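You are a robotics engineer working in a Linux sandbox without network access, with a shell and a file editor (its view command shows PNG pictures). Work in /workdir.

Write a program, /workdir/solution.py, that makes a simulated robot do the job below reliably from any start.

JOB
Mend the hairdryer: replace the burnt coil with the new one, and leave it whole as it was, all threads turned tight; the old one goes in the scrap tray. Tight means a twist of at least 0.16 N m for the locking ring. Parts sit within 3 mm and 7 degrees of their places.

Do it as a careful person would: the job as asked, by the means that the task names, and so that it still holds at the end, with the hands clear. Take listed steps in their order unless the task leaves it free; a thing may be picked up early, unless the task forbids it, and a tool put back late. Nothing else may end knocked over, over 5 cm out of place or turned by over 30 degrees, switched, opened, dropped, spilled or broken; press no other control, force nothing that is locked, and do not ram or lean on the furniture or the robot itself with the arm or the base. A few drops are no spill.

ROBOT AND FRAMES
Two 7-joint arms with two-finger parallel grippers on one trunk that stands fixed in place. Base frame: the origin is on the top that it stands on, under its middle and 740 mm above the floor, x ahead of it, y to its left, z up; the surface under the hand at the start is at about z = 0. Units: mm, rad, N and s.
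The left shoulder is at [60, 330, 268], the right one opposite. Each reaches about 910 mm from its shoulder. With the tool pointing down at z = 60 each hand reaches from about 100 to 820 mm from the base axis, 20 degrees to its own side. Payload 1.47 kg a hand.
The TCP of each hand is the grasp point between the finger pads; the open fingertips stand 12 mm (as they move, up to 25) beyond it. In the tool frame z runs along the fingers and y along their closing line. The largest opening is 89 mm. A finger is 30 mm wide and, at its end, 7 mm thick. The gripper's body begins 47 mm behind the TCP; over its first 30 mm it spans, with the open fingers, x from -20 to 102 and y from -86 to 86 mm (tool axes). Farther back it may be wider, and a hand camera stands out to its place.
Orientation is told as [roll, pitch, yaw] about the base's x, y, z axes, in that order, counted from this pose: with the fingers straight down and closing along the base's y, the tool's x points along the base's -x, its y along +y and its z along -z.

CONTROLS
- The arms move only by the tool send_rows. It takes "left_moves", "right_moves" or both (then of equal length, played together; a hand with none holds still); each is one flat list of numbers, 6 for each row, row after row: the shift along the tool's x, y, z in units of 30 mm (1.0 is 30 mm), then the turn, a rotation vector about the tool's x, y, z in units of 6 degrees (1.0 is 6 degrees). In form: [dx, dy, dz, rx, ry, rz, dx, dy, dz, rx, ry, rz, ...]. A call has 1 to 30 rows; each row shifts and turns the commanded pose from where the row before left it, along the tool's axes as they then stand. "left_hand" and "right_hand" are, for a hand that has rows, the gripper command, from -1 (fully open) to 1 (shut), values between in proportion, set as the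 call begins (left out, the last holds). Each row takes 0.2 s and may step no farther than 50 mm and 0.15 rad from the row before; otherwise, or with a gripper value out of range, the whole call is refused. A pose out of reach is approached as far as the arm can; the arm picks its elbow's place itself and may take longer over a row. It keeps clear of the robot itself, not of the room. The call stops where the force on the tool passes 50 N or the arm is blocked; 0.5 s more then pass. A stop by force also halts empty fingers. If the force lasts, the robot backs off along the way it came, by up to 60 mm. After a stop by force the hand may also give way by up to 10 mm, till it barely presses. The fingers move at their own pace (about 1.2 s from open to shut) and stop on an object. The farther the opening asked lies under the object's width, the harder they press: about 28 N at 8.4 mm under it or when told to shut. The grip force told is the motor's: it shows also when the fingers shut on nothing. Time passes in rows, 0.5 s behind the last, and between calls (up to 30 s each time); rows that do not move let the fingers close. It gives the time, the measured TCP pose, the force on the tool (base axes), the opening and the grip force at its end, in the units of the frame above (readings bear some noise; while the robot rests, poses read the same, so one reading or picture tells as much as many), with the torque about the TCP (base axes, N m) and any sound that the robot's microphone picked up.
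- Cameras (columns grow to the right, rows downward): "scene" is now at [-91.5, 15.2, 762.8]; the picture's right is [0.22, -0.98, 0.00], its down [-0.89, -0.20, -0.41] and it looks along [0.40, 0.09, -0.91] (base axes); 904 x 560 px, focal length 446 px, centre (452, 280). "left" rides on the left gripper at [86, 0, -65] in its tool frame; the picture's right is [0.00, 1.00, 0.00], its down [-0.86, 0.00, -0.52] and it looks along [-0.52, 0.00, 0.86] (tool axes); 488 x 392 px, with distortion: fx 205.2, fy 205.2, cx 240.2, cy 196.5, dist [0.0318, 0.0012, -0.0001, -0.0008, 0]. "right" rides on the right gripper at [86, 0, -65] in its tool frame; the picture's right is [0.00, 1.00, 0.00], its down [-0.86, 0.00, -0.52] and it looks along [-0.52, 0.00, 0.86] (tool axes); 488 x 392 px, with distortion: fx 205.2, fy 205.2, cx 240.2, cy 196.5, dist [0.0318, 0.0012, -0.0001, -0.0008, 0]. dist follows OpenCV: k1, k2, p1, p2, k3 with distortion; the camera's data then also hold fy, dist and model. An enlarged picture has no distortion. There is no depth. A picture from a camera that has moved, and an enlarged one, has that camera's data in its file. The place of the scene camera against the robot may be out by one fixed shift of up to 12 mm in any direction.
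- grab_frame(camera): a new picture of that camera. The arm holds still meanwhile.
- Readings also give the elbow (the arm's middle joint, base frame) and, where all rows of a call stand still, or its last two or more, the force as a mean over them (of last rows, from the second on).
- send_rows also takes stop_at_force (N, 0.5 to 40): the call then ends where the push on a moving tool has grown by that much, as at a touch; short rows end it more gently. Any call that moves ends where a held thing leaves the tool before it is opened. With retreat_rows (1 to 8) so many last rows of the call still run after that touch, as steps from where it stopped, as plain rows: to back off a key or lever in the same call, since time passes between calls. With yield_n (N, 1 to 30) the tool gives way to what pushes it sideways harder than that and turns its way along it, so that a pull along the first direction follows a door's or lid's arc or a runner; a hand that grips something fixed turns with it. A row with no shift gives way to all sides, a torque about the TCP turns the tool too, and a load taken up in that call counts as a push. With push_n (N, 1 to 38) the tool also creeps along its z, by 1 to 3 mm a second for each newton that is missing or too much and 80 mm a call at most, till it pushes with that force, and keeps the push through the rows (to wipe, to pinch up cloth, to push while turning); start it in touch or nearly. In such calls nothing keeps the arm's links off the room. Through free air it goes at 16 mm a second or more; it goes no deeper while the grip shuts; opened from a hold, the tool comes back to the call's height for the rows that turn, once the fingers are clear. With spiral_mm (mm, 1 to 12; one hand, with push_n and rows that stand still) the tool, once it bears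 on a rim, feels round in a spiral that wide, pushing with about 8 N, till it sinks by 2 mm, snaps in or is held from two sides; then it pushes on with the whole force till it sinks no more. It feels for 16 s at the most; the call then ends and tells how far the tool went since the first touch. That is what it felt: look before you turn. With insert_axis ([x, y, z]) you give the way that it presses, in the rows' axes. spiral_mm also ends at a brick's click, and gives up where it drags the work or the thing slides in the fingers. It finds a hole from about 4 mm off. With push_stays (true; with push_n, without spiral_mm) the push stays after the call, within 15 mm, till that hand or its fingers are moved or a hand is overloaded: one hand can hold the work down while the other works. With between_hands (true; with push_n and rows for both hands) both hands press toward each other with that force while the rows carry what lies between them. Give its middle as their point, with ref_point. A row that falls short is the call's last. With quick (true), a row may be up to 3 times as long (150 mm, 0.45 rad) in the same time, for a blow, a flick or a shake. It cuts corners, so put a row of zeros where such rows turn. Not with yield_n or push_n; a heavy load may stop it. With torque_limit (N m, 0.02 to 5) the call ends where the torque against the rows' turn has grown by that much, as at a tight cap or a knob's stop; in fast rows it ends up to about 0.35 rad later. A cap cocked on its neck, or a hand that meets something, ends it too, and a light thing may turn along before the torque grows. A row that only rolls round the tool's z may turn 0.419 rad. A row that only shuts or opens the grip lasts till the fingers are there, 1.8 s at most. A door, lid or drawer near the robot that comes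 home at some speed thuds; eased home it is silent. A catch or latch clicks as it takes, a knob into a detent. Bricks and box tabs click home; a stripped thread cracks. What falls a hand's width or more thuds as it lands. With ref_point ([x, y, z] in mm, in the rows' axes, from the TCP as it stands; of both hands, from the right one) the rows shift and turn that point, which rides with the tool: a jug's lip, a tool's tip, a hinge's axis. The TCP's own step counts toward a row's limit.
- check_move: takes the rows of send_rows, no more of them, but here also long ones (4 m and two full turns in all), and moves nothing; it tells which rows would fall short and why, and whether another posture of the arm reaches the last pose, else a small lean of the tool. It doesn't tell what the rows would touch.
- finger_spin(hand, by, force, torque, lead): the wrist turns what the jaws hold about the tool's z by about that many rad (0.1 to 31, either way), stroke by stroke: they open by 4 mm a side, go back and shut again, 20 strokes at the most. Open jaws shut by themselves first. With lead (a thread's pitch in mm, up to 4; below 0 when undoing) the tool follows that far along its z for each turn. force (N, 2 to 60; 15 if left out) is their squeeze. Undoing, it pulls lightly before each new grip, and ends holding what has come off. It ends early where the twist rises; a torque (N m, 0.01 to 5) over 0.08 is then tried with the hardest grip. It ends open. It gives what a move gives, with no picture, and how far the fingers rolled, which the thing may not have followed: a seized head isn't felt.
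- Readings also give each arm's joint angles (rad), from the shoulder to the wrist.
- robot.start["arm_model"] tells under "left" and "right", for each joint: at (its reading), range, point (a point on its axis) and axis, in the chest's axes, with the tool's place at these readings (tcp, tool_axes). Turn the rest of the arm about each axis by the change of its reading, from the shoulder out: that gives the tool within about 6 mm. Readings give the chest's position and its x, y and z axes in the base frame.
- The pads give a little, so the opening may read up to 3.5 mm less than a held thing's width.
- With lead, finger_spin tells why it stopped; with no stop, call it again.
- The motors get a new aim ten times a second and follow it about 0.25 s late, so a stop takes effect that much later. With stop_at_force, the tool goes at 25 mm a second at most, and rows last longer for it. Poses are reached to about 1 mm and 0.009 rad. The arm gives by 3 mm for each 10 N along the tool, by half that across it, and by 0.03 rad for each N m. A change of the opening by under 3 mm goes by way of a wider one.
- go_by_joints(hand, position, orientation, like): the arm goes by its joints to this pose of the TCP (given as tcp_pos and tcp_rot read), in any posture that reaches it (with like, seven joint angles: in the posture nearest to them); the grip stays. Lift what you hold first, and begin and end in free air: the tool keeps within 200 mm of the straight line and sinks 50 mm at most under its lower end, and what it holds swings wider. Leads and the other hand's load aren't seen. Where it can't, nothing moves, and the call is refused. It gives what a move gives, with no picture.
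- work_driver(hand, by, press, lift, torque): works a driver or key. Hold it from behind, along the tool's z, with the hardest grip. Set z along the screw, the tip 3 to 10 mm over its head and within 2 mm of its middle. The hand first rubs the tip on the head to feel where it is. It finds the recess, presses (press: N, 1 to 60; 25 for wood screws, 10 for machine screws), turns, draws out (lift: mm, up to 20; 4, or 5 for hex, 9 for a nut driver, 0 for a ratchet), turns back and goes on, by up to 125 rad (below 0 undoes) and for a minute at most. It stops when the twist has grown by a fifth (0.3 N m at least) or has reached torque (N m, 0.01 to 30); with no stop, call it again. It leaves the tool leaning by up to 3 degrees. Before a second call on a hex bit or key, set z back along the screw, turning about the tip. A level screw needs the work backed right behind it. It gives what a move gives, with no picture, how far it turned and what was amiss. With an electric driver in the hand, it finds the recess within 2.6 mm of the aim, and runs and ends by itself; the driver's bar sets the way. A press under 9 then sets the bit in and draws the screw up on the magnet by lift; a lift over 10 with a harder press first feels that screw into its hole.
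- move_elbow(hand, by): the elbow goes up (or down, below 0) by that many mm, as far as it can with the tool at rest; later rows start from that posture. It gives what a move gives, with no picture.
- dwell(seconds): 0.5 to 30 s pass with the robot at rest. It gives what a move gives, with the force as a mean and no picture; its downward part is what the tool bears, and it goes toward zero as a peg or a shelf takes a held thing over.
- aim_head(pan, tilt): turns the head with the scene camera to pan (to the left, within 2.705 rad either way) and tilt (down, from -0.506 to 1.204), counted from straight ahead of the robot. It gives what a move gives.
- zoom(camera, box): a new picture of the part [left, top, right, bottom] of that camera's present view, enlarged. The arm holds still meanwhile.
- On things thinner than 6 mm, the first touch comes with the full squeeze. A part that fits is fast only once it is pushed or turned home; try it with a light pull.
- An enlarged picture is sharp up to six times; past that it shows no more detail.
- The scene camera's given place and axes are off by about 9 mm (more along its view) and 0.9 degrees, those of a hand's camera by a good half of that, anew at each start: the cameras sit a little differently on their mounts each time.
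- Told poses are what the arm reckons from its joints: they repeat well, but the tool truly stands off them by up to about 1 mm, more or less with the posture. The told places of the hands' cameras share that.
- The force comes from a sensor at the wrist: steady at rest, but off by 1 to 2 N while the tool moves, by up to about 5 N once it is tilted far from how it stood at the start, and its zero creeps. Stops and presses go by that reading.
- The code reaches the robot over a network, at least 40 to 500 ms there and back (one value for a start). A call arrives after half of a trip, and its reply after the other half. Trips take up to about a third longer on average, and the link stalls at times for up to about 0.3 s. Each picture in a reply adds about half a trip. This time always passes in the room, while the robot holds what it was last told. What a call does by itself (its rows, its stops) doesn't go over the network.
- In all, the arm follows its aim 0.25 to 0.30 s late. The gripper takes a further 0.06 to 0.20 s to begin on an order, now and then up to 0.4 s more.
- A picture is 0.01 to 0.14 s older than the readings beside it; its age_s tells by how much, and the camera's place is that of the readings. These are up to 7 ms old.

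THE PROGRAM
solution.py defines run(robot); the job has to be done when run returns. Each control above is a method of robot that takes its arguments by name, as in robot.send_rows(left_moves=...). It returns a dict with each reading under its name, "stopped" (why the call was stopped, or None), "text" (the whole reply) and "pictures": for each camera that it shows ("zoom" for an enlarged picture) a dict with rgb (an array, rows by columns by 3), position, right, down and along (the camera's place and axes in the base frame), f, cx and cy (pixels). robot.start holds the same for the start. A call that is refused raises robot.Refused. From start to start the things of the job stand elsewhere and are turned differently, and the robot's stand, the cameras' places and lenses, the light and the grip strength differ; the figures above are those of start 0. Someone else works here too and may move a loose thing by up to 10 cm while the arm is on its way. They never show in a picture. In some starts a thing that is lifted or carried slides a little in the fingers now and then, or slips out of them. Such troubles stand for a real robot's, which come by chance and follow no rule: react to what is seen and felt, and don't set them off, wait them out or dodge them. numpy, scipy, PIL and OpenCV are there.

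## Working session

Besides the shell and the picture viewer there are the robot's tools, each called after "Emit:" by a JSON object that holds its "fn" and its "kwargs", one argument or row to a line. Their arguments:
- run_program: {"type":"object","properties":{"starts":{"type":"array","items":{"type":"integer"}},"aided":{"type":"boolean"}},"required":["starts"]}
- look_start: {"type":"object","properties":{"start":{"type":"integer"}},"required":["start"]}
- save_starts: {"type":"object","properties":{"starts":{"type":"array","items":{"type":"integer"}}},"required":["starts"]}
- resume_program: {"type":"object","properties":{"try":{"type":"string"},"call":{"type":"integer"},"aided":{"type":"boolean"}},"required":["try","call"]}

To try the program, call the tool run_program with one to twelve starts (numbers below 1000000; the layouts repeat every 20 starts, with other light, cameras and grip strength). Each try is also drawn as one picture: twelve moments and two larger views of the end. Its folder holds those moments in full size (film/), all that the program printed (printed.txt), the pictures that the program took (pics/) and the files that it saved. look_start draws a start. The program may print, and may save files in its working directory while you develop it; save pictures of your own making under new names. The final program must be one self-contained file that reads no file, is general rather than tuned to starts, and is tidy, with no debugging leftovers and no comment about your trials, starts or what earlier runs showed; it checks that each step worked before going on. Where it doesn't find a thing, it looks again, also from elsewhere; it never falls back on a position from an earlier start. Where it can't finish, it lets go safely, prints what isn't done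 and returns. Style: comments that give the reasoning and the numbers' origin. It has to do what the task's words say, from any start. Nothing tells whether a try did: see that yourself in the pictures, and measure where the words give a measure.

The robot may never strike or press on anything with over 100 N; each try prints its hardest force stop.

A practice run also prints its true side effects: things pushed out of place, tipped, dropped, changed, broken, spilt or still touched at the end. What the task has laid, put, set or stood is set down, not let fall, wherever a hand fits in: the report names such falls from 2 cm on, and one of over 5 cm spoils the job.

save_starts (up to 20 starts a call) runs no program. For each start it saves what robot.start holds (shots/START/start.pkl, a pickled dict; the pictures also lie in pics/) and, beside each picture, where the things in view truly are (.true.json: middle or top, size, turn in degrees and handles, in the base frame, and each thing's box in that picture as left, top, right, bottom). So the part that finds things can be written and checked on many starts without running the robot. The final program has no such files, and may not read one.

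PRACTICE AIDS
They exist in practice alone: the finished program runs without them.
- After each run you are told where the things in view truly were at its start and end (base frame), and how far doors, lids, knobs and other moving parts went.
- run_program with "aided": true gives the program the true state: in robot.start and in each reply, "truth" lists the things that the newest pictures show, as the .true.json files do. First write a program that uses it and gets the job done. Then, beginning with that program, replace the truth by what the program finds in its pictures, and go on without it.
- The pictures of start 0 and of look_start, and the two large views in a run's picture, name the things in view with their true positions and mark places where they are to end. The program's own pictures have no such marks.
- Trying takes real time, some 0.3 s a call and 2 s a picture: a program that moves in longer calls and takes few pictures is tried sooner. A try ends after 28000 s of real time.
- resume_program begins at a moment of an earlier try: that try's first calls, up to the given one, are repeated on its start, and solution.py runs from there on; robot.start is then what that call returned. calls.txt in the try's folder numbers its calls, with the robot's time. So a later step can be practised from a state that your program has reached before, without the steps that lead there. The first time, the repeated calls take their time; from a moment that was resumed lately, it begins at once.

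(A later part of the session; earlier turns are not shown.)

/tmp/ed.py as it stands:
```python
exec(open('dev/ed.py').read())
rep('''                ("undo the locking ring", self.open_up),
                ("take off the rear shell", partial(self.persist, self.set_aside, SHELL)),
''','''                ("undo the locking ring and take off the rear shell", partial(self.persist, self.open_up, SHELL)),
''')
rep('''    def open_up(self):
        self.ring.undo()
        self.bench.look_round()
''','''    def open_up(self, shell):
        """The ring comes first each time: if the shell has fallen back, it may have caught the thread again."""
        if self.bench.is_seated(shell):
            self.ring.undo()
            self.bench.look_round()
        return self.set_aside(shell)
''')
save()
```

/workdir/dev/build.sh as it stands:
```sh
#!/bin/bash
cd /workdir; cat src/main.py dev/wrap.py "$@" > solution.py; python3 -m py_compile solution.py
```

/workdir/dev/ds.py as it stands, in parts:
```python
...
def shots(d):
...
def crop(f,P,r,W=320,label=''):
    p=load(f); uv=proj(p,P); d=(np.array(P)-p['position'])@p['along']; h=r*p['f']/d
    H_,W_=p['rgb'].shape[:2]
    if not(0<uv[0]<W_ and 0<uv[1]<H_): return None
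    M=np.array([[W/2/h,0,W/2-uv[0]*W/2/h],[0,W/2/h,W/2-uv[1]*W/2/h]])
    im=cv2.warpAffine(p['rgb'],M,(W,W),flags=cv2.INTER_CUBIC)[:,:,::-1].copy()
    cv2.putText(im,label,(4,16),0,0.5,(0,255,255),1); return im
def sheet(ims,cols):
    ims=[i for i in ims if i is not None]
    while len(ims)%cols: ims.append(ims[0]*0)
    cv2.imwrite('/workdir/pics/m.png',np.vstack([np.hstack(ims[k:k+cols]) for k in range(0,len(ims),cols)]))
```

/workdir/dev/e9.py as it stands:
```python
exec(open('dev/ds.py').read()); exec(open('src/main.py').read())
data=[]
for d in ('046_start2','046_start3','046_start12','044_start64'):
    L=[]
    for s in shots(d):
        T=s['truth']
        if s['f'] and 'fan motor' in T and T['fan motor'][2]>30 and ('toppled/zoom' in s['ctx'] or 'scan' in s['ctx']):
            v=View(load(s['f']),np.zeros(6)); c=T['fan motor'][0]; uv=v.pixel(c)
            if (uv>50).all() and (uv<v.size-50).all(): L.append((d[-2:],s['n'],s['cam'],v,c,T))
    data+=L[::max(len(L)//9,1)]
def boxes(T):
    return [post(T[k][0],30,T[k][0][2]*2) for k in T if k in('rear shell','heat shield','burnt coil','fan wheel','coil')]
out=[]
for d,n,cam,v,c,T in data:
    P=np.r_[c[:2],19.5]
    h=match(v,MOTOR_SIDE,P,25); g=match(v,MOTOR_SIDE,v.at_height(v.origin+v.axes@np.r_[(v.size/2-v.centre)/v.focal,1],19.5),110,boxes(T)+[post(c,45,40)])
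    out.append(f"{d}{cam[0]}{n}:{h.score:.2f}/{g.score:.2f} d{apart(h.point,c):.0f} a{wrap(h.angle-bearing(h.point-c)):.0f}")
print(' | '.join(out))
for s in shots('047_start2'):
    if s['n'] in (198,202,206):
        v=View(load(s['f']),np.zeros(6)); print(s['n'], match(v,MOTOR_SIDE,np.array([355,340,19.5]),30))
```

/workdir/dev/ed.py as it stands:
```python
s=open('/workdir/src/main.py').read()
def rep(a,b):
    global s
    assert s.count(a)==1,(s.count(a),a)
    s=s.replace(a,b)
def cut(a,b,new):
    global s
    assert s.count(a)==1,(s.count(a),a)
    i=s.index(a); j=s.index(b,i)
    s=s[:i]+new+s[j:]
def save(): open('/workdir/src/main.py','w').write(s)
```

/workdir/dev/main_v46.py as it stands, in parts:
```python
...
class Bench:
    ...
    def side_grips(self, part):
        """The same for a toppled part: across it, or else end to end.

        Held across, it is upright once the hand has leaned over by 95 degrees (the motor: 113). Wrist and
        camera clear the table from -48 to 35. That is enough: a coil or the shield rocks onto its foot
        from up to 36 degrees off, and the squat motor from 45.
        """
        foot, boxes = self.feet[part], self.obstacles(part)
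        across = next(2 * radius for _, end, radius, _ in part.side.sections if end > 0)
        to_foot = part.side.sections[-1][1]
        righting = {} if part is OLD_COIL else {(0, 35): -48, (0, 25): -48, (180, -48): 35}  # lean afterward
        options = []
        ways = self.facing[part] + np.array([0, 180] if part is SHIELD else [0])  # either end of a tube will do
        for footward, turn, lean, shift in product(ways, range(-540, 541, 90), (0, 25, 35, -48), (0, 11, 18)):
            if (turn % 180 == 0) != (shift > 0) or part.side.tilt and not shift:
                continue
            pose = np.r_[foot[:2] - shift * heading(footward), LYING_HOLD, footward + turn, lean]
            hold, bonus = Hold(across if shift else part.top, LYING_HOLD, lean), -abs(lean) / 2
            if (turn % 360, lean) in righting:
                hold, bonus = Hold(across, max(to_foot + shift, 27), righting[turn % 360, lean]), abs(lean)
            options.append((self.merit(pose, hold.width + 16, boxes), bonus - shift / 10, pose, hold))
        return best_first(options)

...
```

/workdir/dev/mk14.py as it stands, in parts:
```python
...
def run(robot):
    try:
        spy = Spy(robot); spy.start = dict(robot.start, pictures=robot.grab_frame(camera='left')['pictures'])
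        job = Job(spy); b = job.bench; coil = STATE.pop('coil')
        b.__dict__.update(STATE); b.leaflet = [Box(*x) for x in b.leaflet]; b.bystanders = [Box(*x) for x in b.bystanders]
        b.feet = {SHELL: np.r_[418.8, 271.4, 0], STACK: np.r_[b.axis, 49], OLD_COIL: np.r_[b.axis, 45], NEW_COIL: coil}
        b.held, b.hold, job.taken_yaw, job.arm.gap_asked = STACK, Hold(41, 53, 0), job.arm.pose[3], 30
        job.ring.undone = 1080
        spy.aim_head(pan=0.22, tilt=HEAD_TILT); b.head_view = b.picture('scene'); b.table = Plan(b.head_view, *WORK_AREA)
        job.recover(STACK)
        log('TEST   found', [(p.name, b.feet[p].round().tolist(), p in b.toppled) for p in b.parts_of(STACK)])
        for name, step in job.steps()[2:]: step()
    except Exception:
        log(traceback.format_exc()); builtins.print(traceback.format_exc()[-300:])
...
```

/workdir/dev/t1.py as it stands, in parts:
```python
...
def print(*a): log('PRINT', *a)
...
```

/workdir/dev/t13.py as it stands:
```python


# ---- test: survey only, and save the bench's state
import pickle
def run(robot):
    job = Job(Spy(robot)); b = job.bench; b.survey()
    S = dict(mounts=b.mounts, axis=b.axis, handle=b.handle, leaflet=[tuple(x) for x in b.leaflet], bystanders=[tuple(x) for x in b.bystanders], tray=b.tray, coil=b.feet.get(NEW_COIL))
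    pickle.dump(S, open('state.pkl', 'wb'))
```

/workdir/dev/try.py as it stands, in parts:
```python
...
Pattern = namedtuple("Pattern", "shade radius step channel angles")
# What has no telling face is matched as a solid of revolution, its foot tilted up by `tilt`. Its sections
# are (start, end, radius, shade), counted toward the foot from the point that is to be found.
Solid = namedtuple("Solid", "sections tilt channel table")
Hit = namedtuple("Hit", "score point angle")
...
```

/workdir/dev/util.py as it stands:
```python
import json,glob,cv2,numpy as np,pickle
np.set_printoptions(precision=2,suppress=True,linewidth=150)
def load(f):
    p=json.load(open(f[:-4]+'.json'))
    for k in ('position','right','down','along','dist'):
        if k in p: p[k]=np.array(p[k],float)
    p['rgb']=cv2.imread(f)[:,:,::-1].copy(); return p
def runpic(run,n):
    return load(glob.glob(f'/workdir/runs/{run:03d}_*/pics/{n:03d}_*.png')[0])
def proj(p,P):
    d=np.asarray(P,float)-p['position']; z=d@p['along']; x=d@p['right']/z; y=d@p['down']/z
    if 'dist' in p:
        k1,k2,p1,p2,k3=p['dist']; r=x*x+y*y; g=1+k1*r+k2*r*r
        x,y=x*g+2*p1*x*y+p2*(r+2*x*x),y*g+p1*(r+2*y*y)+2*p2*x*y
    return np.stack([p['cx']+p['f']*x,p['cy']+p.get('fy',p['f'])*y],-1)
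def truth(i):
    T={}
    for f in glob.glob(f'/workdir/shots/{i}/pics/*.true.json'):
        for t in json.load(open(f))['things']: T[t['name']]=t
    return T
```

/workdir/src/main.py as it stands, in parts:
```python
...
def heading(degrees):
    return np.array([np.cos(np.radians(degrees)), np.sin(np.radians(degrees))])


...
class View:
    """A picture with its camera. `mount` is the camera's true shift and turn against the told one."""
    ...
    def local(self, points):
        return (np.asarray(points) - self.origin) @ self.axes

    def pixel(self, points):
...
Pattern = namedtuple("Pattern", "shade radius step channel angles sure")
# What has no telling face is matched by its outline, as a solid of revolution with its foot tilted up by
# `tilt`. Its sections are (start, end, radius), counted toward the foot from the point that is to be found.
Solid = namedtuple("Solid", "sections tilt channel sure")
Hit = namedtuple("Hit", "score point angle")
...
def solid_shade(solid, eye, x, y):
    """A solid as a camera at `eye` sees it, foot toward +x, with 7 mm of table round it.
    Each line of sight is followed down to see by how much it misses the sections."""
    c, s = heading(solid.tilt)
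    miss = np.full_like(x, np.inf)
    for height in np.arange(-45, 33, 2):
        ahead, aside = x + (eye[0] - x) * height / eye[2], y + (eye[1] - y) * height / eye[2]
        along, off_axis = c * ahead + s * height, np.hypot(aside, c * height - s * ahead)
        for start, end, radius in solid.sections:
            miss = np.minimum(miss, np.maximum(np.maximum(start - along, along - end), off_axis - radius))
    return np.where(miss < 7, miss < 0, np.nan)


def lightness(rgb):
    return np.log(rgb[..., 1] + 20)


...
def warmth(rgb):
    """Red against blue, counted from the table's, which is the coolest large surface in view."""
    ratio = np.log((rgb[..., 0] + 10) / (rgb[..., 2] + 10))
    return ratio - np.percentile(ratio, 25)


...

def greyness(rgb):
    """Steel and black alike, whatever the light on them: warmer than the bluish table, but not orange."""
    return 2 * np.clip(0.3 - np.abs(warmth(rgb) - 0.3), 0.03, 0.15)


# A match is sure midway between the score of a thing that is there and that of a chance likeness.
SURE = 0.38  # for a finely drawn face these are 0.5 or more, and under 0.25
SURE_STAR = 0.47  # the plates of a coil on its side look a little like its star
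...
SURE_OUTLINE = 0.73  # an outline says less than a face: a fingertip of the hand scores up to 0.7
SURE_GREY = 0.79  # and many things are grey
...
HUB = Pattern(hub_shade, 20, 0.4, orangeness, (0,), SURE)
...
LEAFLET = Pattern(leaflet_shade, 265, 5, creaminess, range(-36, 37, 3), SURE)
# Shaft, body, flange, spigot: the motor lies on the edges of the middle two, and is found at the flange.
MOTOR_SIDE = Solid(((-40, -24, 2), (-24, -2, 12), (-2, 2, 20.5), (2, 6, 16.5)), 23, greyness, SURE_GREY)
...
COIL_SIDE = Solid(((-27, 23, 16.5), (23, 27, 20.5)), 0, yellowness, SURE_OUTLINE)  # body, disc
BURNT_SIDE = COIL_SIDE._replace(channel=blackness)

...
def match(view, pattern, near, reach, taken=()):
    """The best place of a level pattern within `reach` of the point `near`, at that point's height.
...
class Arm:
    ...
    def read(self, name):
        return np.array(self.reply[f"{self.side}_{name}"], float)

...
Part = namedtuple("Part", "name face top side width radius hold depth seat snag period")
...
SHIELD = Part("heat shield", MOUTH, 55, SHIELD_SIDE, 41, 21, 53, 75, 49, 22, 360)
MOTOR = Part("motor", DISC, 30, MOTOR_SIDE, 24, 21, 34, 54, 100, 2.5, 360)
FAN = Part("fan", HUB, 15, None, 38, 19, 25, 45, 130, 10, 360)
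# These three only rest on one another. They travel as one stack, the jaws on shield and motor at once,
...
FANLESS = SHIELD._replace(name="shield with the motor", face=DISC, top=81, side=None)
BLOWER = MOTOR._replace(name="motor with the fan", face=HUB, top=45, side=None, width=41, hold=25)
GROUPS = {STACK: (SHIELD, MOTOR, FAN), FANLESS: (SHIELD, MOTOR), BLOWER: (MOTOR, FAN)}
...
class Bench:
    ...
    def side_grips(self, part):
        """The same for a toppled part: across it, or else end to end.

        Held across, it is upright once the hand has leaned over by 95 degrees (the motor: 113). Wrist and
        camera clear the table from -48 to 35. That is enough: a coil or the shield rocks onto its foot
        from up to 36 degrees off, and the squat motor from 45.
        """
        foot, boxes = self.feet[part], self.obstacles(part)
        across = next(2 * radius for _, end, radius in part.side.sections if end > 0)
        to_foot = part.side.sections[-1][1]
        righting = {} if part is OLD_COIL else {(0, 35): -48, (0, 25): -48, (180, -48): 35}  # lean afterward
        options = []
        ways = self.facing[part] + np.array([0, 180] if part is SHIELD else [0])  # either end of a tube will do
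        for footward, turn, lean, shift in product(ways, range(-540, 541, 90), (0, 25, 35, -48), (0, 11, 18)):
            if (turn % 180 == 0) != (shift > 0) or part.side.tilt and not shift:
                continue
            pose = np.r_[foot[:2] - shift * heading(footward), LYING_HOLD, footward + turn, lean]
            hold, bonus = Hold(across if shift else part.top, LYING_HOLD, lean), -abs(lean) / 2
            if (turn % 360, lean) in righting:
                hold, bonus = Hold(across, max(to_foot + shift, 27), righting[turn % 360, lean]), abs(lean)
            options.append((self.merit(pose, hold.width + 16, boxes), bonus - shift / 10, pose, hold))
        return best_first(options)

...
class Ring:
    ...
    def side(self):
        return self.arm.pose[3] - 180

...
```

View /workdir/runs/053_start91/film.png

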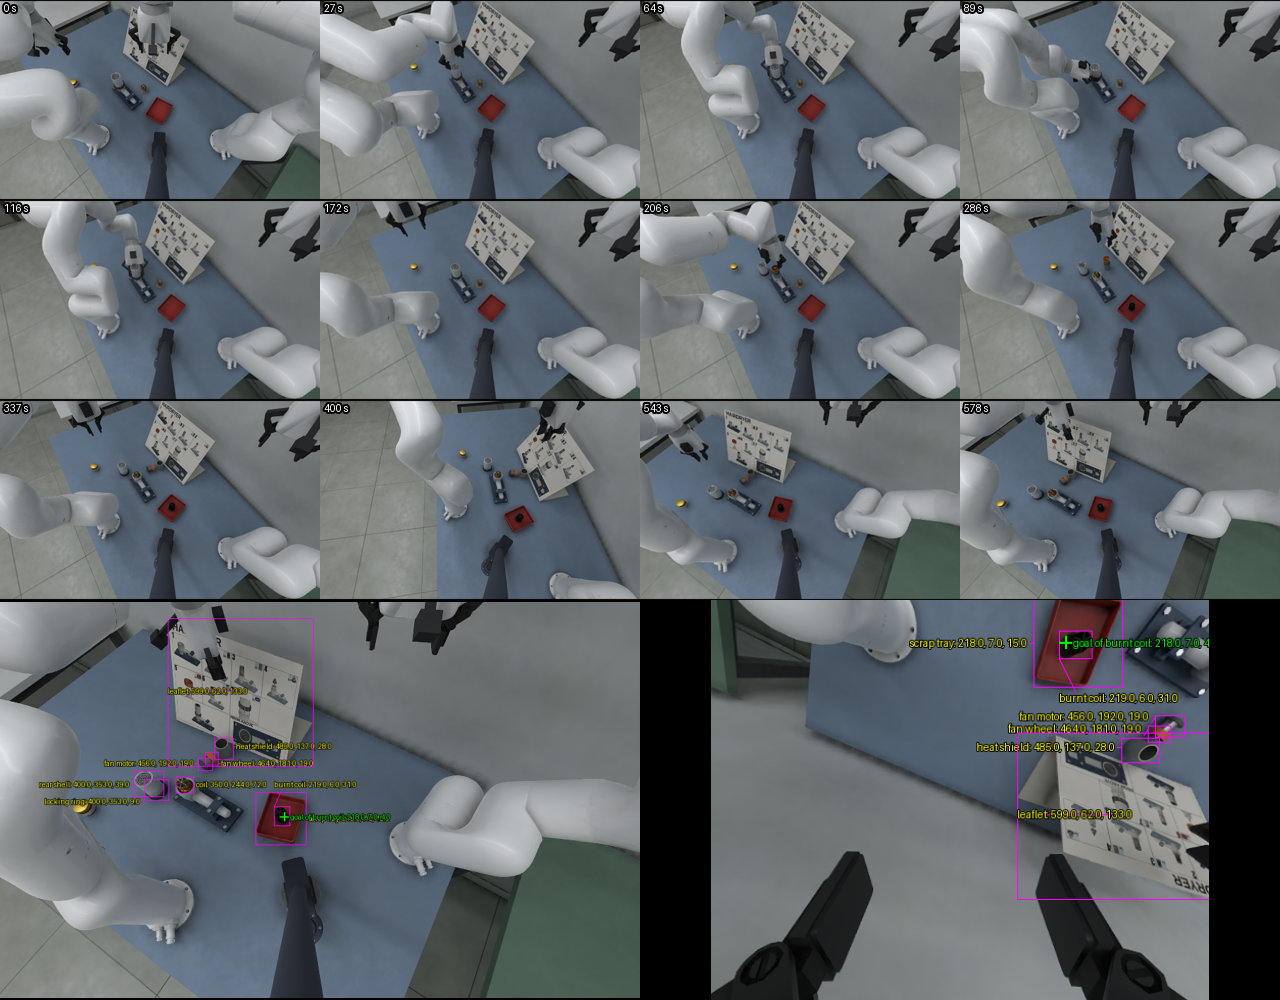

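```bash
cd /workdir; cat > /tmp/v.py <<'EOF'
exec(open('dev/ds.py').read()); exec(open('src/main.py').read())
P=np.array([455,193,19.5])
ims=[]
for s in shots('053_start91'):
    if s['n']>205 and s['f']:
        im=crop(s['f'],P,55,W=240,label=f"{s['cam'][0]}{s['n']}")
        if im is not None: ims.append(im)
print(len(ims)); sheet(ims[::max(1,len(ims)//15)][:15],5)
EOF
python3 /tmp/v.py
```

```text
74
```

View /workdir/pics/m.png

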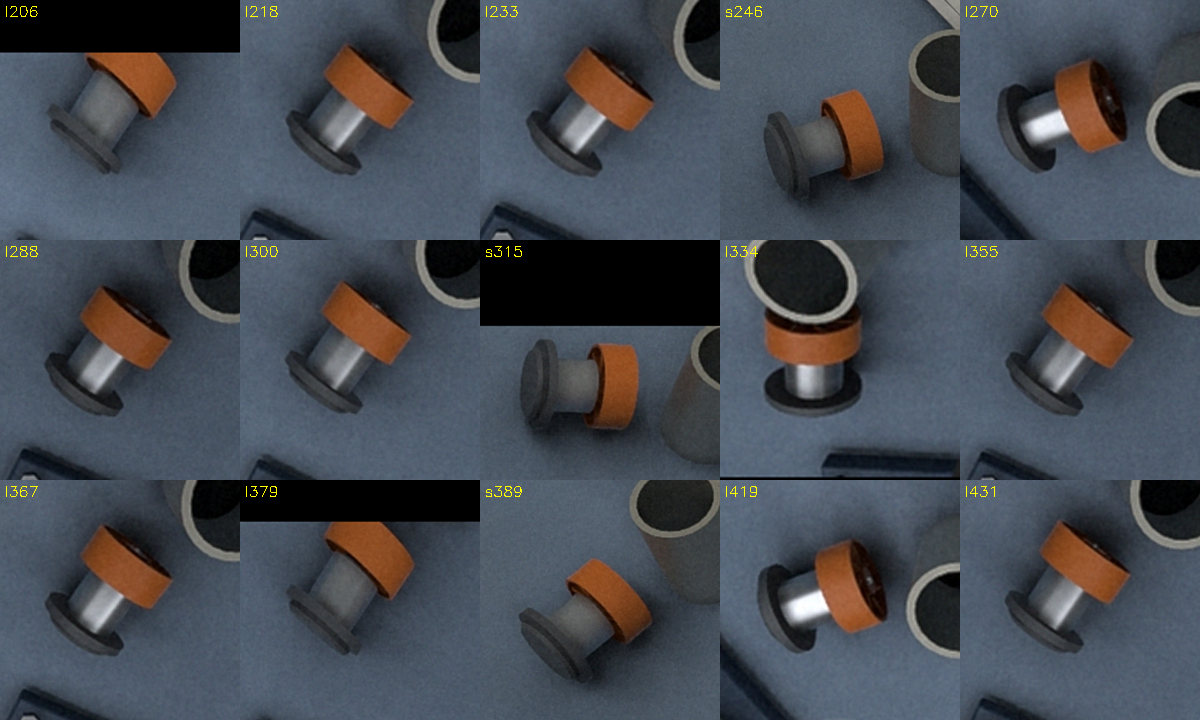

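```bash
cd /workdir; cat > /tmp/e.py <<'EOF'
exec(open('/workdir/dev/ed.py').read())
rep('''# What has no telling face is matched by its outline, as a solid of revolution with its foot tilted up by
# `tilt`. Its sections are (start, end, radius), counted toward the foot from the point that is to be found.
''', '''# What has no telling face is matched as a solid of revolution, its foot tilted up by `tilt`. Its sections
# are (start, end, radius, shade), counted toward the foot from the point that is to be found.
''')
cut('''    Each line of sight is followed down to see''', 'def lightness', '''    Each line of sight is followed till it meets one of the sections."""
    c, s = heading(solid.tilt)
    drawn = np.full_like(x, np.nan)
    for height in np.arange(-45, 33, 2):
        ahead, aside = x + (eye[0] - x) * height / eye[2], y + (eye[1] - y) * height / eye[2]
        along, off_axis = c * ahead + s * height, np.hypot(aside, c * height - s * ahead)
        for start, end, radius, shade in solid.sections:
            miss = np.maximum(np.maximum(start - along, along - end), off_axis - radius)
            drawn[(miss < 7) & np.isnan(drawn)] = 0
            drawn[miss < 0] = shade
    return drawn


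''')
cut('def greyness(rgb):', '# A match is sure', '''def greyness(rgb):
    """Above the bluish table for steel and black alike, whatever the light on them, and below it for orange."""
    warm = warmth(rgb)
    return 2 * (np.clip(warm, 0.03, 0.15) - np.clip(warm - 0.45, 0, 0.24))


''')
cut('# Shaft, body, flange, spigot:', 'BURNT_SIDE =', '''# The motor is found at its flange. It lies on that and on its body's edge, or with the fan on, on the fan's.
BODY_FLANGE_SPIGOT = (-24, -2, 12, 1), (-2, 2, 20.5, 1), (2, 6, 16.5, 1)
MOTOR_SIDE = Solid(((-40, -24, 2, 1), *BODY_FLANGE_SPIGOT), 23, greyness, SURE_GREY)
BLOWER_SIDE = Solid(((-39, -24, 19, -1), *BODY_FLANGE_SPIGOT), 3, greyness, SURE_GREY)
FAN_SIDE = Solid(((-7.5, 7.5, 19, -1),), 0, greyness, SURE_GREY)
SHIELD_SIDE = Solid(((-27.5, 27.5, 20.5, 1),), 0, creaminess, SURE_OUTLINE)
COIL_SIDE = Solid(((-27, 23, 16.5, 1), (23, 27, 20.5, 1)), 0, yellowness, SURE_OUTLINE)  # body, disc
''')
rep("for _, end, radius in part.side.sections", "for _, end, radius, _ in part.side.sections")
rep('FAN = Part("fan", HUB, 15, None,', 'FAN = Part("fan", HUB, 15, FAN_SIDE,')
rep('face=HUB, top=45, side=None, width=41', 'face=HUB, top=45, side=BLOWER_SIDE, width=41')
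rep('''[0, 180] if part is SHIELD else [0])  # either end of a tube will do''', '''[0, 180] if part in (SHIELD, FAN) else [0])  # both ends are alike''')
save()
EOF
python3 /tmp/e.py; cat > dev/e10.py <<'EOF'
exec(open('dev/ds.py').read()); exec(open('src/main.py').read())
def views(d,P,n0,k,n1=1e9):
    L=[]
    for s in shots(d):
        if n0<s['n']<n1 and s['f']:
            v=View(load(s['f']),np.zeros(6)); uv=v.pixel(P); m=45*v.focal[0]/v.local(P)[2]
            if (uv>m).all() and (uv<v.size-m).all(): L.append((s['cam'][0]+str(s['n']),v))
    return L[::max(1,len(L)//k)][:k]
cases=[('blower','053_start91',(450,200),205,10),('fan up','047_start2',(353,343),165,6),('motor','047_start2',(655,152),165,3),('motor','047_start3',(377,341),170,4),('shield lying','047_start2',(517,306),165,4),('shield up','053_start91',(485,137),205,4),('coil up','047_start2',(221,133),165,4),('jam','053_start91',(385,548),205,3)]
for name,d,xy,n0,k in cases:
    P=np.r_[xy,19.5]
    print(name,' | '.join(n+' '+'/'.join(f'{match(v,S,P,25).score:.2f}' for S in (BLOWER_SIDE,MOTOR_SIDE,FAN_SIDE)) for n,v in views(d,P,n0,k)))
P=np.r_[450,200,19.5]
for n,v in views('053_start91',P,205,6): print(n,match(v,BLOWER_SIDE,P,25))
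EOF
time python3 dev/e10.py
```

```text
blower l212 0.89/0.67/0.86 | l236 0.89/0.68/0.85 | s249 0.88/0.68/0.72 | l285 0.89/0.67/0.82 | l297 0.89/0.68/0.84 | s319 0.88/0.69/0.70 | l343 0.86/0.65/0.86 | l364 0.89/0.68/0.84 | s386 0.89/0.66/0.75 | l422 0.86/0.65/0.87
fan up l175 0.63/0.26/0.76 | l195 0.72/0.48/0.75 | l210 0.71/0.46/0.72 | l238 0.47/0.22/0.60 | l260 0.60/0.24/0.65 | s284 0.60/0.24/0.60
motor l213 0.61/0.78/0.52 | s226 0.63/0.49/0.32 | s251 0.62/0.50/0.32
motor l175 0.68/0.47/0.37 | l260 0.69/0.49/0.39 | l348 0.68/0.49/0.40 | l439 0.69/0.48/0.39
shield lying l175 0.69/0.62/0.33 | l188 0.70/0.58/0.28 | l198 0.69/0.62/0.24 | s248 0.72/0.69/0.46
shield up l212 0.63/0.45/0.60 | l285 0.64/0.53/0.56 | l355 0.66/0.51/0.39 | l422 0.66/0.58/0.41
coil up l175 0.58/0.27/0.68 | l192 0.59/0.27/0.70 | s225 0.28/0.28/0.45 | s275 0.29/0.26/0.44
jam s248 0.66/0.40/0.81 | s324 0.65/0.41/0.82 | s394 0.50/0.42/0.82
l212 Hit(score=0.8863610029220581, point=array([448.73, 211.36,  19.5 ]), angle=np.int64(126))
s248 Hit(score=0.8721877336502075, point=array([429.6 , 210.79,  19.5 ]), angle=np.int64(129))
l291 Hit(score=0.883359432220459, point=array([448.9 , 210.79,  19.5 ]), angle=np.int64(129))
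l334 Hit(score=0.6157796382904053, point=array([452.61, 216.44,  19.5 ]), angle=np.int64(126))
l364 Hit(score=0.8857093453407288, point=array([447.56, 210.84,  19.5 ]), angle=np.int64(129))
l419 Hit(score=0.872660219669342, point=array([443.28, 214.36,  19.5 ]), angle=np.int64(126))
real	1m46.914s
user	1m44.895s
sys	0m0.495s
```

```bash
cd /workdir; python3 dev/e9.py; cat > /tmp/v.py <<'EOF'
exec(open('dev/ds.py').read()); exec(open('src/main.py').read())
ims=[]
for d,P in (('047_start3',(377,341,19.5)),('047_start2',(655,152,19.5))):
    L=[]
    for s in shots(d):
        if s['n']>170 and s['f']:
            im=crop(s['f'],np.array(P),55,W=240,label=f"{s['cam'][0]}{s['n']}")
            if im is not None: L.append(im)
    ims+=L[::max(1,len(L)//5)][:5]
sheet(ims,5)
EOF
python3 /tmp/v.py
```

```text
t2l202:0.90/0.40 d10 a15 | t2s227:0.92/0.47 d15 a-31 | t2l263:0.89/0.51 d9 a6 | t2l311:0.90/0.39 d11 a14 | t2s365:0.92/0.51 d15 a-31 | t2s402:0.93/0.45 d12 a6 | t2l423:0.92/0.48 d18 a-22 | t2s449:0.92/0.45 d26 a-49 | t2l479:0.90/0.48 d18 a-21 | t2l497:0.89/0.52 d10 a7 | t3l184:0.86/0.58 d16 a-6 | t3l205:0.86/0.45 d16 a-6 | t3l297:0.84/0.21 d15 a-8 | t3l425:0.86/0.14 d19 a-5 | t3l447:0.74/0.46 d12 a105 | t3l528:0.88/0.40 d17 a-1 | t3l556:0.85/0.46 d15 a5 | t3l587:0.79/0.76 d16 a12 | t3l672:0.84/0.22 d14 a-1 | t3l724:0.84/0.77 d13 a7 | 12l217:0.92/0.58 d22 a6 | 12l240:0.91/0.68 d22 a7 | 12s263:0.89/0.75 d3 a-22 | 12l286:0.88/0.77 d22 a8 | 12s410:0.89/0.75 d3 a-22 | 12l438:0.89/0.77 d22 a9 | 12s465:0.88/0.76 d5 a44 | 12s516:0.88/0.75 d7 a-47 | 12l544:0.89/0.76 d21 a8 | 64l17:0.84/0.66 d23 a12 | 64l21:0.84/0.48 d22 a8 | 64l25:0.84/0.48 d22 a8 | 64l32:0.84/0.60 d23 a13 | 64l36:0.86/0.62 d23 a17 | 64l40:0.86/0.62 d23 a17 | 64l50:0.84/0.49 d23 a8 | 64l92:0.86/0.62 d23 a17 | 64l111:0.90/0.36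 d19 a26 | 64l115:0.87/0.40 d23 a14
198 Hit(score=0.24262604117393494, point=array([330.42, 308.05,  19.5 ]), angle=np.int64(219))
202 Hit(score=0.29378294944763184, point=array([371.74, 311.46,  19.5 ]), angle=np.int64(228))
206 Hit(score=0.2829225957393646, point=array([371.39, 311.7 ,  19.5 ]), angle=np.int64(228))
```

View /workdir/pics/m.png

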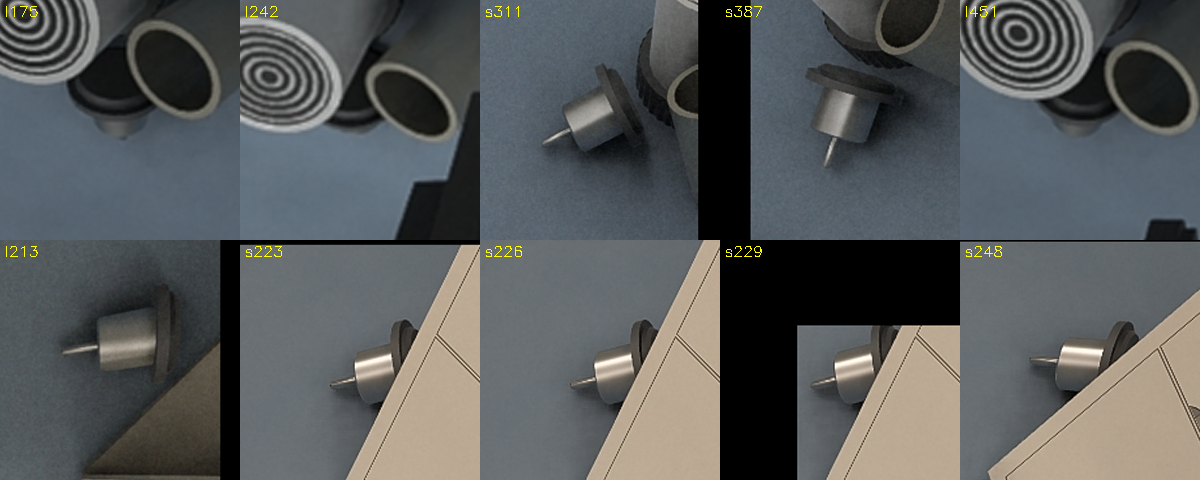

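```bash
cd /workdir; bash dev/build.sh dev/t13.py
```

```text
(no output)
```

Emit:
{"fn": "run_program", "kwargs": {
  "starts": [91],
  "aided": true
}}

```text
start 91: the program ran to its end; ended at 32 s after 24 calls; force stops 0; side effects: none; picture: runs/054_start91/film.png
truly, at the start (base frame, mm): coil middle [356.0, 107.0, 27.0], turned -141.0 degrees; rear shell middle [350.0, 244.0, 114.0], turned -135.0 degrees; locking ring middle [350.0, 244.0, 74.0], turned -135.0 degrees; scrap top [218.0, 7.0, 4.0], turned 152.0 degrees; jam pot middle [385.0, 548.0, 18.0], turned -149.0 degrees; scrap tray middle [218.0, 7.0, 15.0], turned 152.0 degrees; leaflet middle [599.0, 62.0, 133.0], turned -130.0 degrees
truly, at the end (base frame, mm): coil middle [356.0, 107.0, 27.0], turned -141.0 degrees; rear shell middle [350.0, 244.0, 114.0], turned -135.0 degrees; locking ring middle [350.0, 244.0, 74.0], turned -135.0 degrees; scrap top [218.0, 7.0, 4.0], turned 152.0 degrees; jam pot middle [385.0, 548.0, 18.0], turned -149.0 degrees
```

```bash
cd /workdir; python3 dev/mk14.py runs/054_start91/state.pkl; sed -i 's/b.feet = {SHELL.*/b.feet = {SHELL: np.r_[400, 353, 0], STACK: np.r_[466.6, 215.4, 0], OLD_COIL: np.r_[219, 6, 4], NEW_COIL: np.r_[b.axis, 45]}/; s/job.steps()\[2:\]/job.steps()[5:]/' dev/t14.py; cp dev/t14.py dev/t14_91.py; bash dev/build.sh dev/t14.py
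```

```text
(no output)
```

Emit:
{"fn": "resume_program", "kwargs": {
  "try": "053_start91",
  "call": 188,
  "aided": true
}}

```text
start 91: the program ran to its end; ended at 976 s after 600 calls; force stops 0; side effects: none; picture: runs/055_start91/film.png
truly, at the start (base frame, mm): coil middle [356.0, 107.0, 27.0], turned -141.0 degrees; rear shell middle [350.0, 244.0, 114.0], turned -135.0 degrees; locking ring middle [350.0, 244.0, 74.0], turned -135.0 degrees; scrap top [218.0, 7.0, 4.0], turned 152.0 degrees; jam pot middle [385.0, 548.0, 18.0], turned -149.0 degrees; scrap tray middle [218.0, 7.0, 15.0], turned 152.0 degrees; leaflet middle [599.0, 62.0, 133.0], turned -130.0 degrees
truly, at the end (base frame, mm): coil middle [350.0, 244.0, 72.0], turned -137.0 degrees; heat shield middle [350.0, 243.0, 77.0], turned -120.0 degrees; fan motor middle [394.0, 106.0, 19.0], turned -124.0 degrees; fan wheel middle [406.0, 97.0, 19.0], turned -123.0 degrees; rear shell middle [400.0, 353.0, 39.0], turned -135.0 degrees; locking ring middle [400.0, 353.0, 9.0], turned -134.0 degrees; burnt coil middle [219.0, 6.0, 31.0], turned 164.0 degrees; scrap top [218.0, 7.0, 4.0], turned 152.0 degrees; leaflet middle [599.0, 62.0, 133.0], turned -130.0 degrees; scrap tray middle [218.0, 7.0, 15.0], turned 152.0 degrees; jam pot middle [385.0, 548.0, 18.0], turned -149.0 degrees
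Once more: the motor with the fan slipped from the fingers.
Once more: a piece fell from the fingers.
ion.py", line 1475, in run
    for name, step in job.steps()[5:]: step()
                                       ~~~~^^
  File "solution.py", line 1191, in persist
    raise Trouble(f"the {whole.name} cannot be brought to its place")
<run_path>.Trouble: the motor stack cannot be brought to its place
```

```bash
cd /workdir; grep -v "check \|^        truth\| zoom " runs/055_start91/log.txt | cut -c1-170 | sed -n 25,110p
```

```text
[37] find/hover/go n=7  t=323.1 [369.6 239.2 184.6] [  0.2   0.1 163.6] F [0.3, -0.3, 0.2] T [0.03, 0.06, 0.0] gap 30.1 0.2  
       match HUB 0.25 [295.55 136.21  45.  ] 0
[40] look_for_toppled/hover/go n=4  t=325.0 [370.2 239.  279.8] [  0.2   0.1 163.6] F [0.4, -0.2, 0.0] T [0.02, 0.06, 0.0] gap 30.1 0.1  
       match BLOWER_SIDE 0.85 [446.95 205.95  19.5 ] 126
[43] look_for_toppled/hover/go n=7  t=328.6 [446.9 206.2 184.7] [ -0.3   0.  162.3] F [0.5, -0.5, 0.5] T [0.07, 0.06, 0.0] gap 30.1 0.0  
[44] recover/find/look_for_toppled n=0 {'seconds': 2} t=331.2 [446.8 206.  184.9] [ -0.3   0.  162.3] F [0.5, -0.2, 0.4] T [0.01, 0.08, 0.0] gap 30.1 0.0  
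       match BLOWER_SIDE 0.89 [445.79 206.62  19.5 ] 126
       match HUB 0.22 [416.02 240.49  45.  ] 0
TEST   found [('heat shield', [486.0, 137.0, 0.0], False), ('motor with the fan', [446.0, 207.0, 0.0], True)]
[48] find/hover/go n=5  t=334.5 [485.7 136.5 195. ] [  0.    0.  155.7] F [0.2, -0.2, 0.3] T [0.03, 0.03, 0.0] gap 30.1 0.2  
       match MOUTH 0.83 [485.74 136.78  55.  ] 0
[50] fit/line_up/set_gap n=1 {'left_hand': -0.46} t=336.4 [485.6 136.9 195. ] [  0.    0.  155.7] F [0.3, -0.2, 0.2] T [0.02, 0.05, 0.0] gap 64.8 0.0  
[52] line_up/approach/go n=21  t=341.6 [485.9 137.  101.7] [  0.2   0.1 -84.4] F [0.7, 0.0, 0.3] T [-0.01, 0.08, 0.0] gap 65.3 0.0  
       match MOUTH 0.85 [485.34 136.39  55.  ] 0
[55] fit/take n=1  t=342.8 [485.4 136.1  92.9] [  0.2   0.1 -84.4] F [0.3, -0.1, 0.2] T [0.0, 0.05, 0.01] gap 64.8 0.0  
[56] fit/take n=9 {'stop_at_force': 5} t=345.2 [485.7 136.6  53. ] [  0.1   0.1 -84.4] F [0.5, -0.3, 0.4] T [0.02, 0.07, 0.0] gap 64.8 0.0  
[57] fit/take/set_gap n=1 {'left_hand': 0.33} t=346.7 [485.5 136.7  52.7] [  0.2   0.1 -84.4] F [0.4, -0.2, 0.4] T [0.02, 0.06, 0.01] gap 40.8 24.2  
[58] fit/take n=5 {'stop_at_force': 12} t=348.5 [485.3 136.4  75.2] [ -0.2   0.  -84.4] F [0.3, -0.3, 0.2] T [0.03, 0.04, 0.0] gap 40.8 24.3  
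[60] put/approach/go n=15  t=352.4 [349.9 245.2 176.4] [  0.   -0.1 -84.3] F [0.2, -0.2, 0.2] T [0.01, 0.02, 0.0] gap 40.8 24.0  
[62] fit/put/lower n=27 {'stop_at_force': 4} t=358.8 [350.6 243.2 102. ] [  0.   -0.1 -84.4] F [0.2, -0.3, 0.7] T [0.03, 0.05, 0.0] gap 40.8 24.1 STOP stopped in row 27 (
[63] fit/put/set_gap n=1 {'left_hand': -0.46} t=360.3 [350.6 243.3 102. ] [  0.   -0.1 -84.4] F [0.3, -0.2, 0.4] T [0.03, 0.03, 0.0] gap 64.8 0.0  
[64] fit/put n=4  t=361.8 [350.  244.2 149.7] [  0.   -0.1 -84.3] F [0.4, -0.1, 0.3] T [0.01, 0.05, 0.0] gap 64.8 0.1  
       match MOUTH 0.78 [350.58 242.95 104.  ] 0
[67] find/hover/go n=18  t=366.5 [446.3 206.8 184.4] [  0.2  -0.1 162.3] F [0.1, -0.3, 0.3] T [0.03, 0.01, 0.0] gap 64.8 0.2  
       match HUB 0.26 [380.41 277.68  45.  ] 0
       match BLOWER_SIDE 0.88 [445.76 206.36  19.5 ] 126
       match HUB 0.22 [459.83 175.83  45.  ] 0
[72] line_up_toppled/approach/go n=9  t=370.9 [452.7 197.5  99.8] [  0.1   0.  125.8] F [0.1, -0.3, 0.5] T [0.03, 0.01, 0.0] gap 64.8 0.0  
[74] fit/line_up_toppled/set_gap n=1 {'left_hand': -0.28} t=372.1 [452.6 197.4 100. ] [  0.    0.  125.8] F [0.5, -0.2, 0.4] T [0.01, 0.07, 0.0] gap 56.8 0.0  
[75] fit/take n=1  t=373.0 [451.9 198.4  92.1] [  0.1   0.  125.8] F [0.2, -0.2, 0.5] T [0.03, 0.02, 0.0] gap 56.8 0.0  
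[76] fit/take n=13 {'stop_at_force': 5} t=376.2 [452.5 197.8  30. ] [  0.1   0.  125.7] F [0.3, -0.5, 0.4] T [0.06, 0.05, 0.0] gap 56.8 0.1  
[77] fit/take/set_gap n=1 {'left_hand': 0.33} t=377.7 [452.5 197.8  30.1] [  0.    0.  125.7] F [0.1, -0.2, 0.6] T [0.05, 0.04, 0.01] gap 40.0 22.7  
[78] fit/take n=5 {'stop_at_force': 12} t=379.4 [451.9 197.9  53.3] [  0.    0.1 126.2] F [0.3, -0.1, -0.4] T [0.0, 0.04, 0.0] gap 40.0 23.1  
[80] put/approach/go n=9  t=382.1 [388.8 108.6  56.9] [ -0.1   0.2 146.1] F [0.3, -0.4, -0.5] T [0.04, 0.04, 0.01] gap 40.0 22.6  
[82] fit/put/lower n=11 {'stop_at_force': 4} t=385.1 [389.6 109.3  30. ] [ -0.1   0.1 146. ] F [0.2, -0.2, 1.0] T [0.01, 0.02, -0.01] gap 40.0 22.9 STOP stopped in row 11
[83] fit/put/set_gap n=1 {'left_hand': -0.46} t=386.4 [389.6 109.3  29.9] [ -0.1   0.1 146. ] F [0.2, -0.1, 0.6] T [0.01, 0.02, 0.0] gap 64.8 0.0  
[84] fit/put n=5  t=388.3 [388.7 109.6  90.7] [ -0.1  -0.3 146.1] F [0.2, -0.1, 0.3] T [0.01, 0.04, 0.0] gap 64.8 0.2  
[86] find/hover/go n=4  t=390.0 [388.4 109.8 185. ] [ -0.1   0.  146.1] F [0.2, -0.1, 0.4] T [0.01, 0.03, 0.0] gap 64.8 0.0  
       match HUB 0.22 [463.54  18.24  45.  ] 0
       match BLOWER_SIDE 0.88 [381.46 116.5   19.5 ] 144
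[90] look_for_toppled/hover/go n=2  t=392.6 [381.6 116.  184.9] [ -0.1   0.  146.6] F [0.2, -0.2, 0.3] T [0.02, 0.03, 0.0] gap 64.8 0.0  
[91] fit/find/look_for_toppled n=0 {'seconds': 2} t=395.3 [381.7 115.9 184.9] [ -0.1   0.  146.6] F [0.2, 0.0, 0.3] T [-0.01, 0.03, 0.0] gap 64.8 0.1  
       match BLOWER_SIDE 0.89 [380.47 115.34  19.5 ] 147
[94] look_for_toppled/hover/go n=2  t=397.7 [380.6 115.5 185. ] [ -0.1   0.  146.1] F [0.2, 0.0, 0.3] T [-0.01, 0.03, 0.0] gap 64.8 0.1  
[95] fit/find/look_for_toppled n=0 {'seconds': 2} t=400.3 [380.7 115.6 185. ] [ -0.1   0.  146.1] F [0.2, 0.0, 0.3] T [0.0, 0.03, 0.0] gap 64.8 0.1  
       match BLOWER_SIDE 0.88 [380.32 115.3   19.5 ] 147
       match HUB 0.22 [414.74 105.71  45.  ] 0
[99] line_up_toppled/approach/go n=5  t=403.5 [389.5 108.6  99.3] [ -0.1  -0.1 146.9] F [0.4, -0.1, 0.4] T [0.0, 0.05, 0.01] gap 64.8 0.0  
[101] fit/line_up_toppled/set_gap n=1 {'left_hand': -0.28} t=404.7 [389.5 108.6  99.5] [ -0.1  -0.1 146.9] F [0.3, 0.0, 0.4] T [-0.01, 0.04, 0.0] gap 56.8 0.1  
[102] fit/take n=1  t=405.6 [389.5 109.4  92.5] [ -0.1  -0.1 146.9] F [0.0, 0.0, 0.4] T [0.0, 0.01, 0.01] gap 56.8 0.0  
[103] fit/take n=13 {'stop_at_force': 5} t=408.8 [389.5 108.7  29.9] [ -0.1  -0.1 146.9] F [0.2, -0.3, 0.6] T [0.03, 0.03, 0.01] gap 56.8 0.1  
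[104] fit/take/set_gap n=1 {'left_hand': 0.33} t=410.3 [389.5 108.7  30.1] [ -0.1  -0.1 147.4] F [0.3, -0.1, 0.7] T [0.02, 0.04, 0.01] gap 40.0 22.3  
[105] fit/take n=5 {'stop_at_force': 12} t=411.9 [389.6 109.4  53.9] [ -0.1  -0.1 147.4] F [0.2, 0.0, 0.0] T [-0.01, 0.03, 0.0] gap 40.0 22.4  
[107] put/approach/go n=2  t=413.2 [388.2 109.3  56.9] [  0.5  -0.1 146.1] F [0.4, -0.2, -0.2] T [0.03, 0.06, 0.0] gap 40.0 22.5  
[109] fit/put/lower n=11 {'stop_at_force': 4} t=416.3 [388.7 108.8  29.9] [  0.1   0.3 146.1] F [0.4, 0.0, 1.1] T [-0.01, 0.06, 0.0] gap 40.0 22.4 STOP stopped in row 11 
[110] fit/put/set_gap n=1 {'left_hand': -0.46} t=417.8 [388.7 108.8  29.9] [  0.1   0.3 146.1] F [0.3, 0.0, 0.6] T [-0.01, 0.05, 0.0] gap 64.8 0.0  
[111] fit/put n=5  t=419.4 [388.7 109.7  91.2] [  0.1  -0.2 146.1] F [0.3, -0.3, 0.4] T [0.03, 0.05, 0.0] gap 64.8 0.1  
[113] find/hover/go n=4  t=421.1 [388.7 109.3 185.1] [  0.1   0.  146.2] F [0.4, -0.2, 0.3] T [0.02, 0.06, 0.01] gap 64.8 0.1  
       match HUB 0.24 [407.55 224.53  45.  ] 0
       match BLOWER_SIDE 0.89 [380.58 115.98  19.5 ] 144
[117] look_for_toppled/hover/go n=2  t=423.9 [381.2 115.9 184.8] [  0.1   0.  146.2] F [0.3, -0.3, 0.2] T [0.03, 0.03, 0.0] gap 64.8 0.1  
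[118] fit/find/look_for_toppled n=0 {'seconds': 2} t=426.5 [381.1 115.9 184.7] [  0.1  -0.1 146.1] F [0.3, -0.2, 0.4] T [0.02, 0.03, 0.0] gap 64.8 0.0  
       match BLOWER_SIDE 0.89 [379.82 114.73  19.5 ] 147
       match HUB 0.22 [414.39 105.17  45.  ] 0
[122] line_up_toppled/approach/go n=5  t=429.8 [389.3 109.3  99.4] [ -0.2  -0.1 147.1] F [0.1, -0.5, 0.6] T [0.06, 0.0, -0.01] gap 64.8 0.0  
[124] fit/line_up_toppled/set_gap n=1 {'left_hand': -0.28} t=431.0 [389.2 109.2 100. ] [ -0.3   0.  147.1] F [0.2, -0.3, 0.3] T [0.03, 0.03, 0.0] gap 56.8 0.0  
[125] fit/take n=1  t=431.9 [388.6 108.5  91.8] [ -0.3   0.  147.1] F [0.1, 0.0, 0.5] T [-0.01, 0.01, 0.01] gap 56.8 0.0  
[126] fit/take n=13 {'stop_at_force': 5} t=435.2 [389.6 108.4  29.7] [ -0.2  -0.1 147.1] F [0.3, -0.4, 0.7] T [0.06, 0.04, 0.0] gap 56.8 0.1  
[127] fit/take/set_gap n=1 {'left_hand': 0.33} t=436.7 [389.4 108.5  29.7] [ -0.2   0.  147.1] F [0.3, -0.2, 0.7] T [0.03, 0.05, 0.0] gap 40.0 22.5  
[128] fit/take n=5 {'stop_at_force': 12} t=438.4 [388.8 109.2  53.7] [ -0.2  -0.1 147.1] F [0.2, -0.2, -0.1] T [0.01, 0.01, -0.01] gap 40.0 22.3  
[130] put/approach/go n=2  t=439.6 [388.9 109.3  56.8] [  0.3  -0.1 146.1] F [-0.1, 0.1, -0.2] T [-0.03, -0.01, 0.0] gap 40.0 22.1  
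[132] fit/put/lower n=11 {'stop_at_force': 4} t=442.8 [389.3 109.4  29.7] [ -0.1   0.2 146.1] F [0.6, -0.2, 1.0] T [0.01, 0.05, 0.0] gap 40.0 22.7 STOP stopped in row 11 
[133] fit/put/set_gap n=1 {'left_hand': -0.46} t=444.1 [389.2 109.4  29.6] [ -0.1   0.2 146.1] F [0.5, -0.2, 0.6] T [0.01, 0.07, 0.0] gap 64.8 0.0  
[134] fit/put n=5  t=445.7 [388.4 109.8  91.1] [  0.2   0.1 146.1] F [0.3, 0.0, 0.0] T [0.0, 0.04, 0.0] gap 64.8 0.1  
[136] find/hover/go n=4  t=447.4 [388.6 109.7 184.7] [  0.2   0.1 146.2] F [0.5, -0.1, 0.1] T [0.01, 0.07, 0.01] gap 64.8 0.0  
       match HUB 0.23 [407.64 224.53  45.  ] 0
       match BLOWER_SIDE 0.89 [380.69 116.29  19.5 ] 144
[140] look_for_toppled/hover/go n=2  t=450.0 [381.  116.3 185.6] [ -0.1  -0.2 146.2] F [0.4, -0.3, 0.3] T [0.04, 0.06, 0.0] gap 64.8 0.0  
[141] fit/find/look_for_toppled n=0 {'seconds': 2} t=452.7 [381.1 116.3 185.4] [ -0.1  -0.2 146.2] F [0.5, -0.2, 0.3] T [0.02, 0.08, 0.0] gap 64.8 0.1  
       match BLOWER_SIDE 0.89 [379.94 114.95  19.5 ] 147
[144] look_for_toppled/hover/go n=2  t=455.0 [380.3 115.  185.4] [ -0.1  -0.2 146.1] F [0.5, 0.0, 0.4] T [-0.01, 0.08, 0.0] gap 64.8 0.0  
[145] fit/find/look_for_toppled n=0 {'seconds': 2} t=457.7 [380.3 115.  185.4] [ -0.1  -0.2 146.2] F [0.7, 0.0, 0.4] T [0.0, 0.1, 0.0] gap 64.8 0.2  
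       match BLOWER_SIDE 0.89 [380.76 116.24  19.5 ] 144
[148] look_for_toppled/hover/go n=2  t=460.1 [381.1 116.8 184.3] [  0.2   0.1 146.2] F [0.6, -0.1, 0.4] T [0.01, 0.08, 0.0] gap 64.8 0.0  
[149] fit/find/look_for_toppled n=0 {'seconds': 2} t=462.8 [381.  116.7 184.3] [  0.2   0.1 146.2] F [0.5, -0.1, 0.4] T [0.0, 0.07, 0.0] gap 64.8 0.1  
       match BLOWER_SIDE 0.89 [379.96 114.89  19.5 ] 147
```

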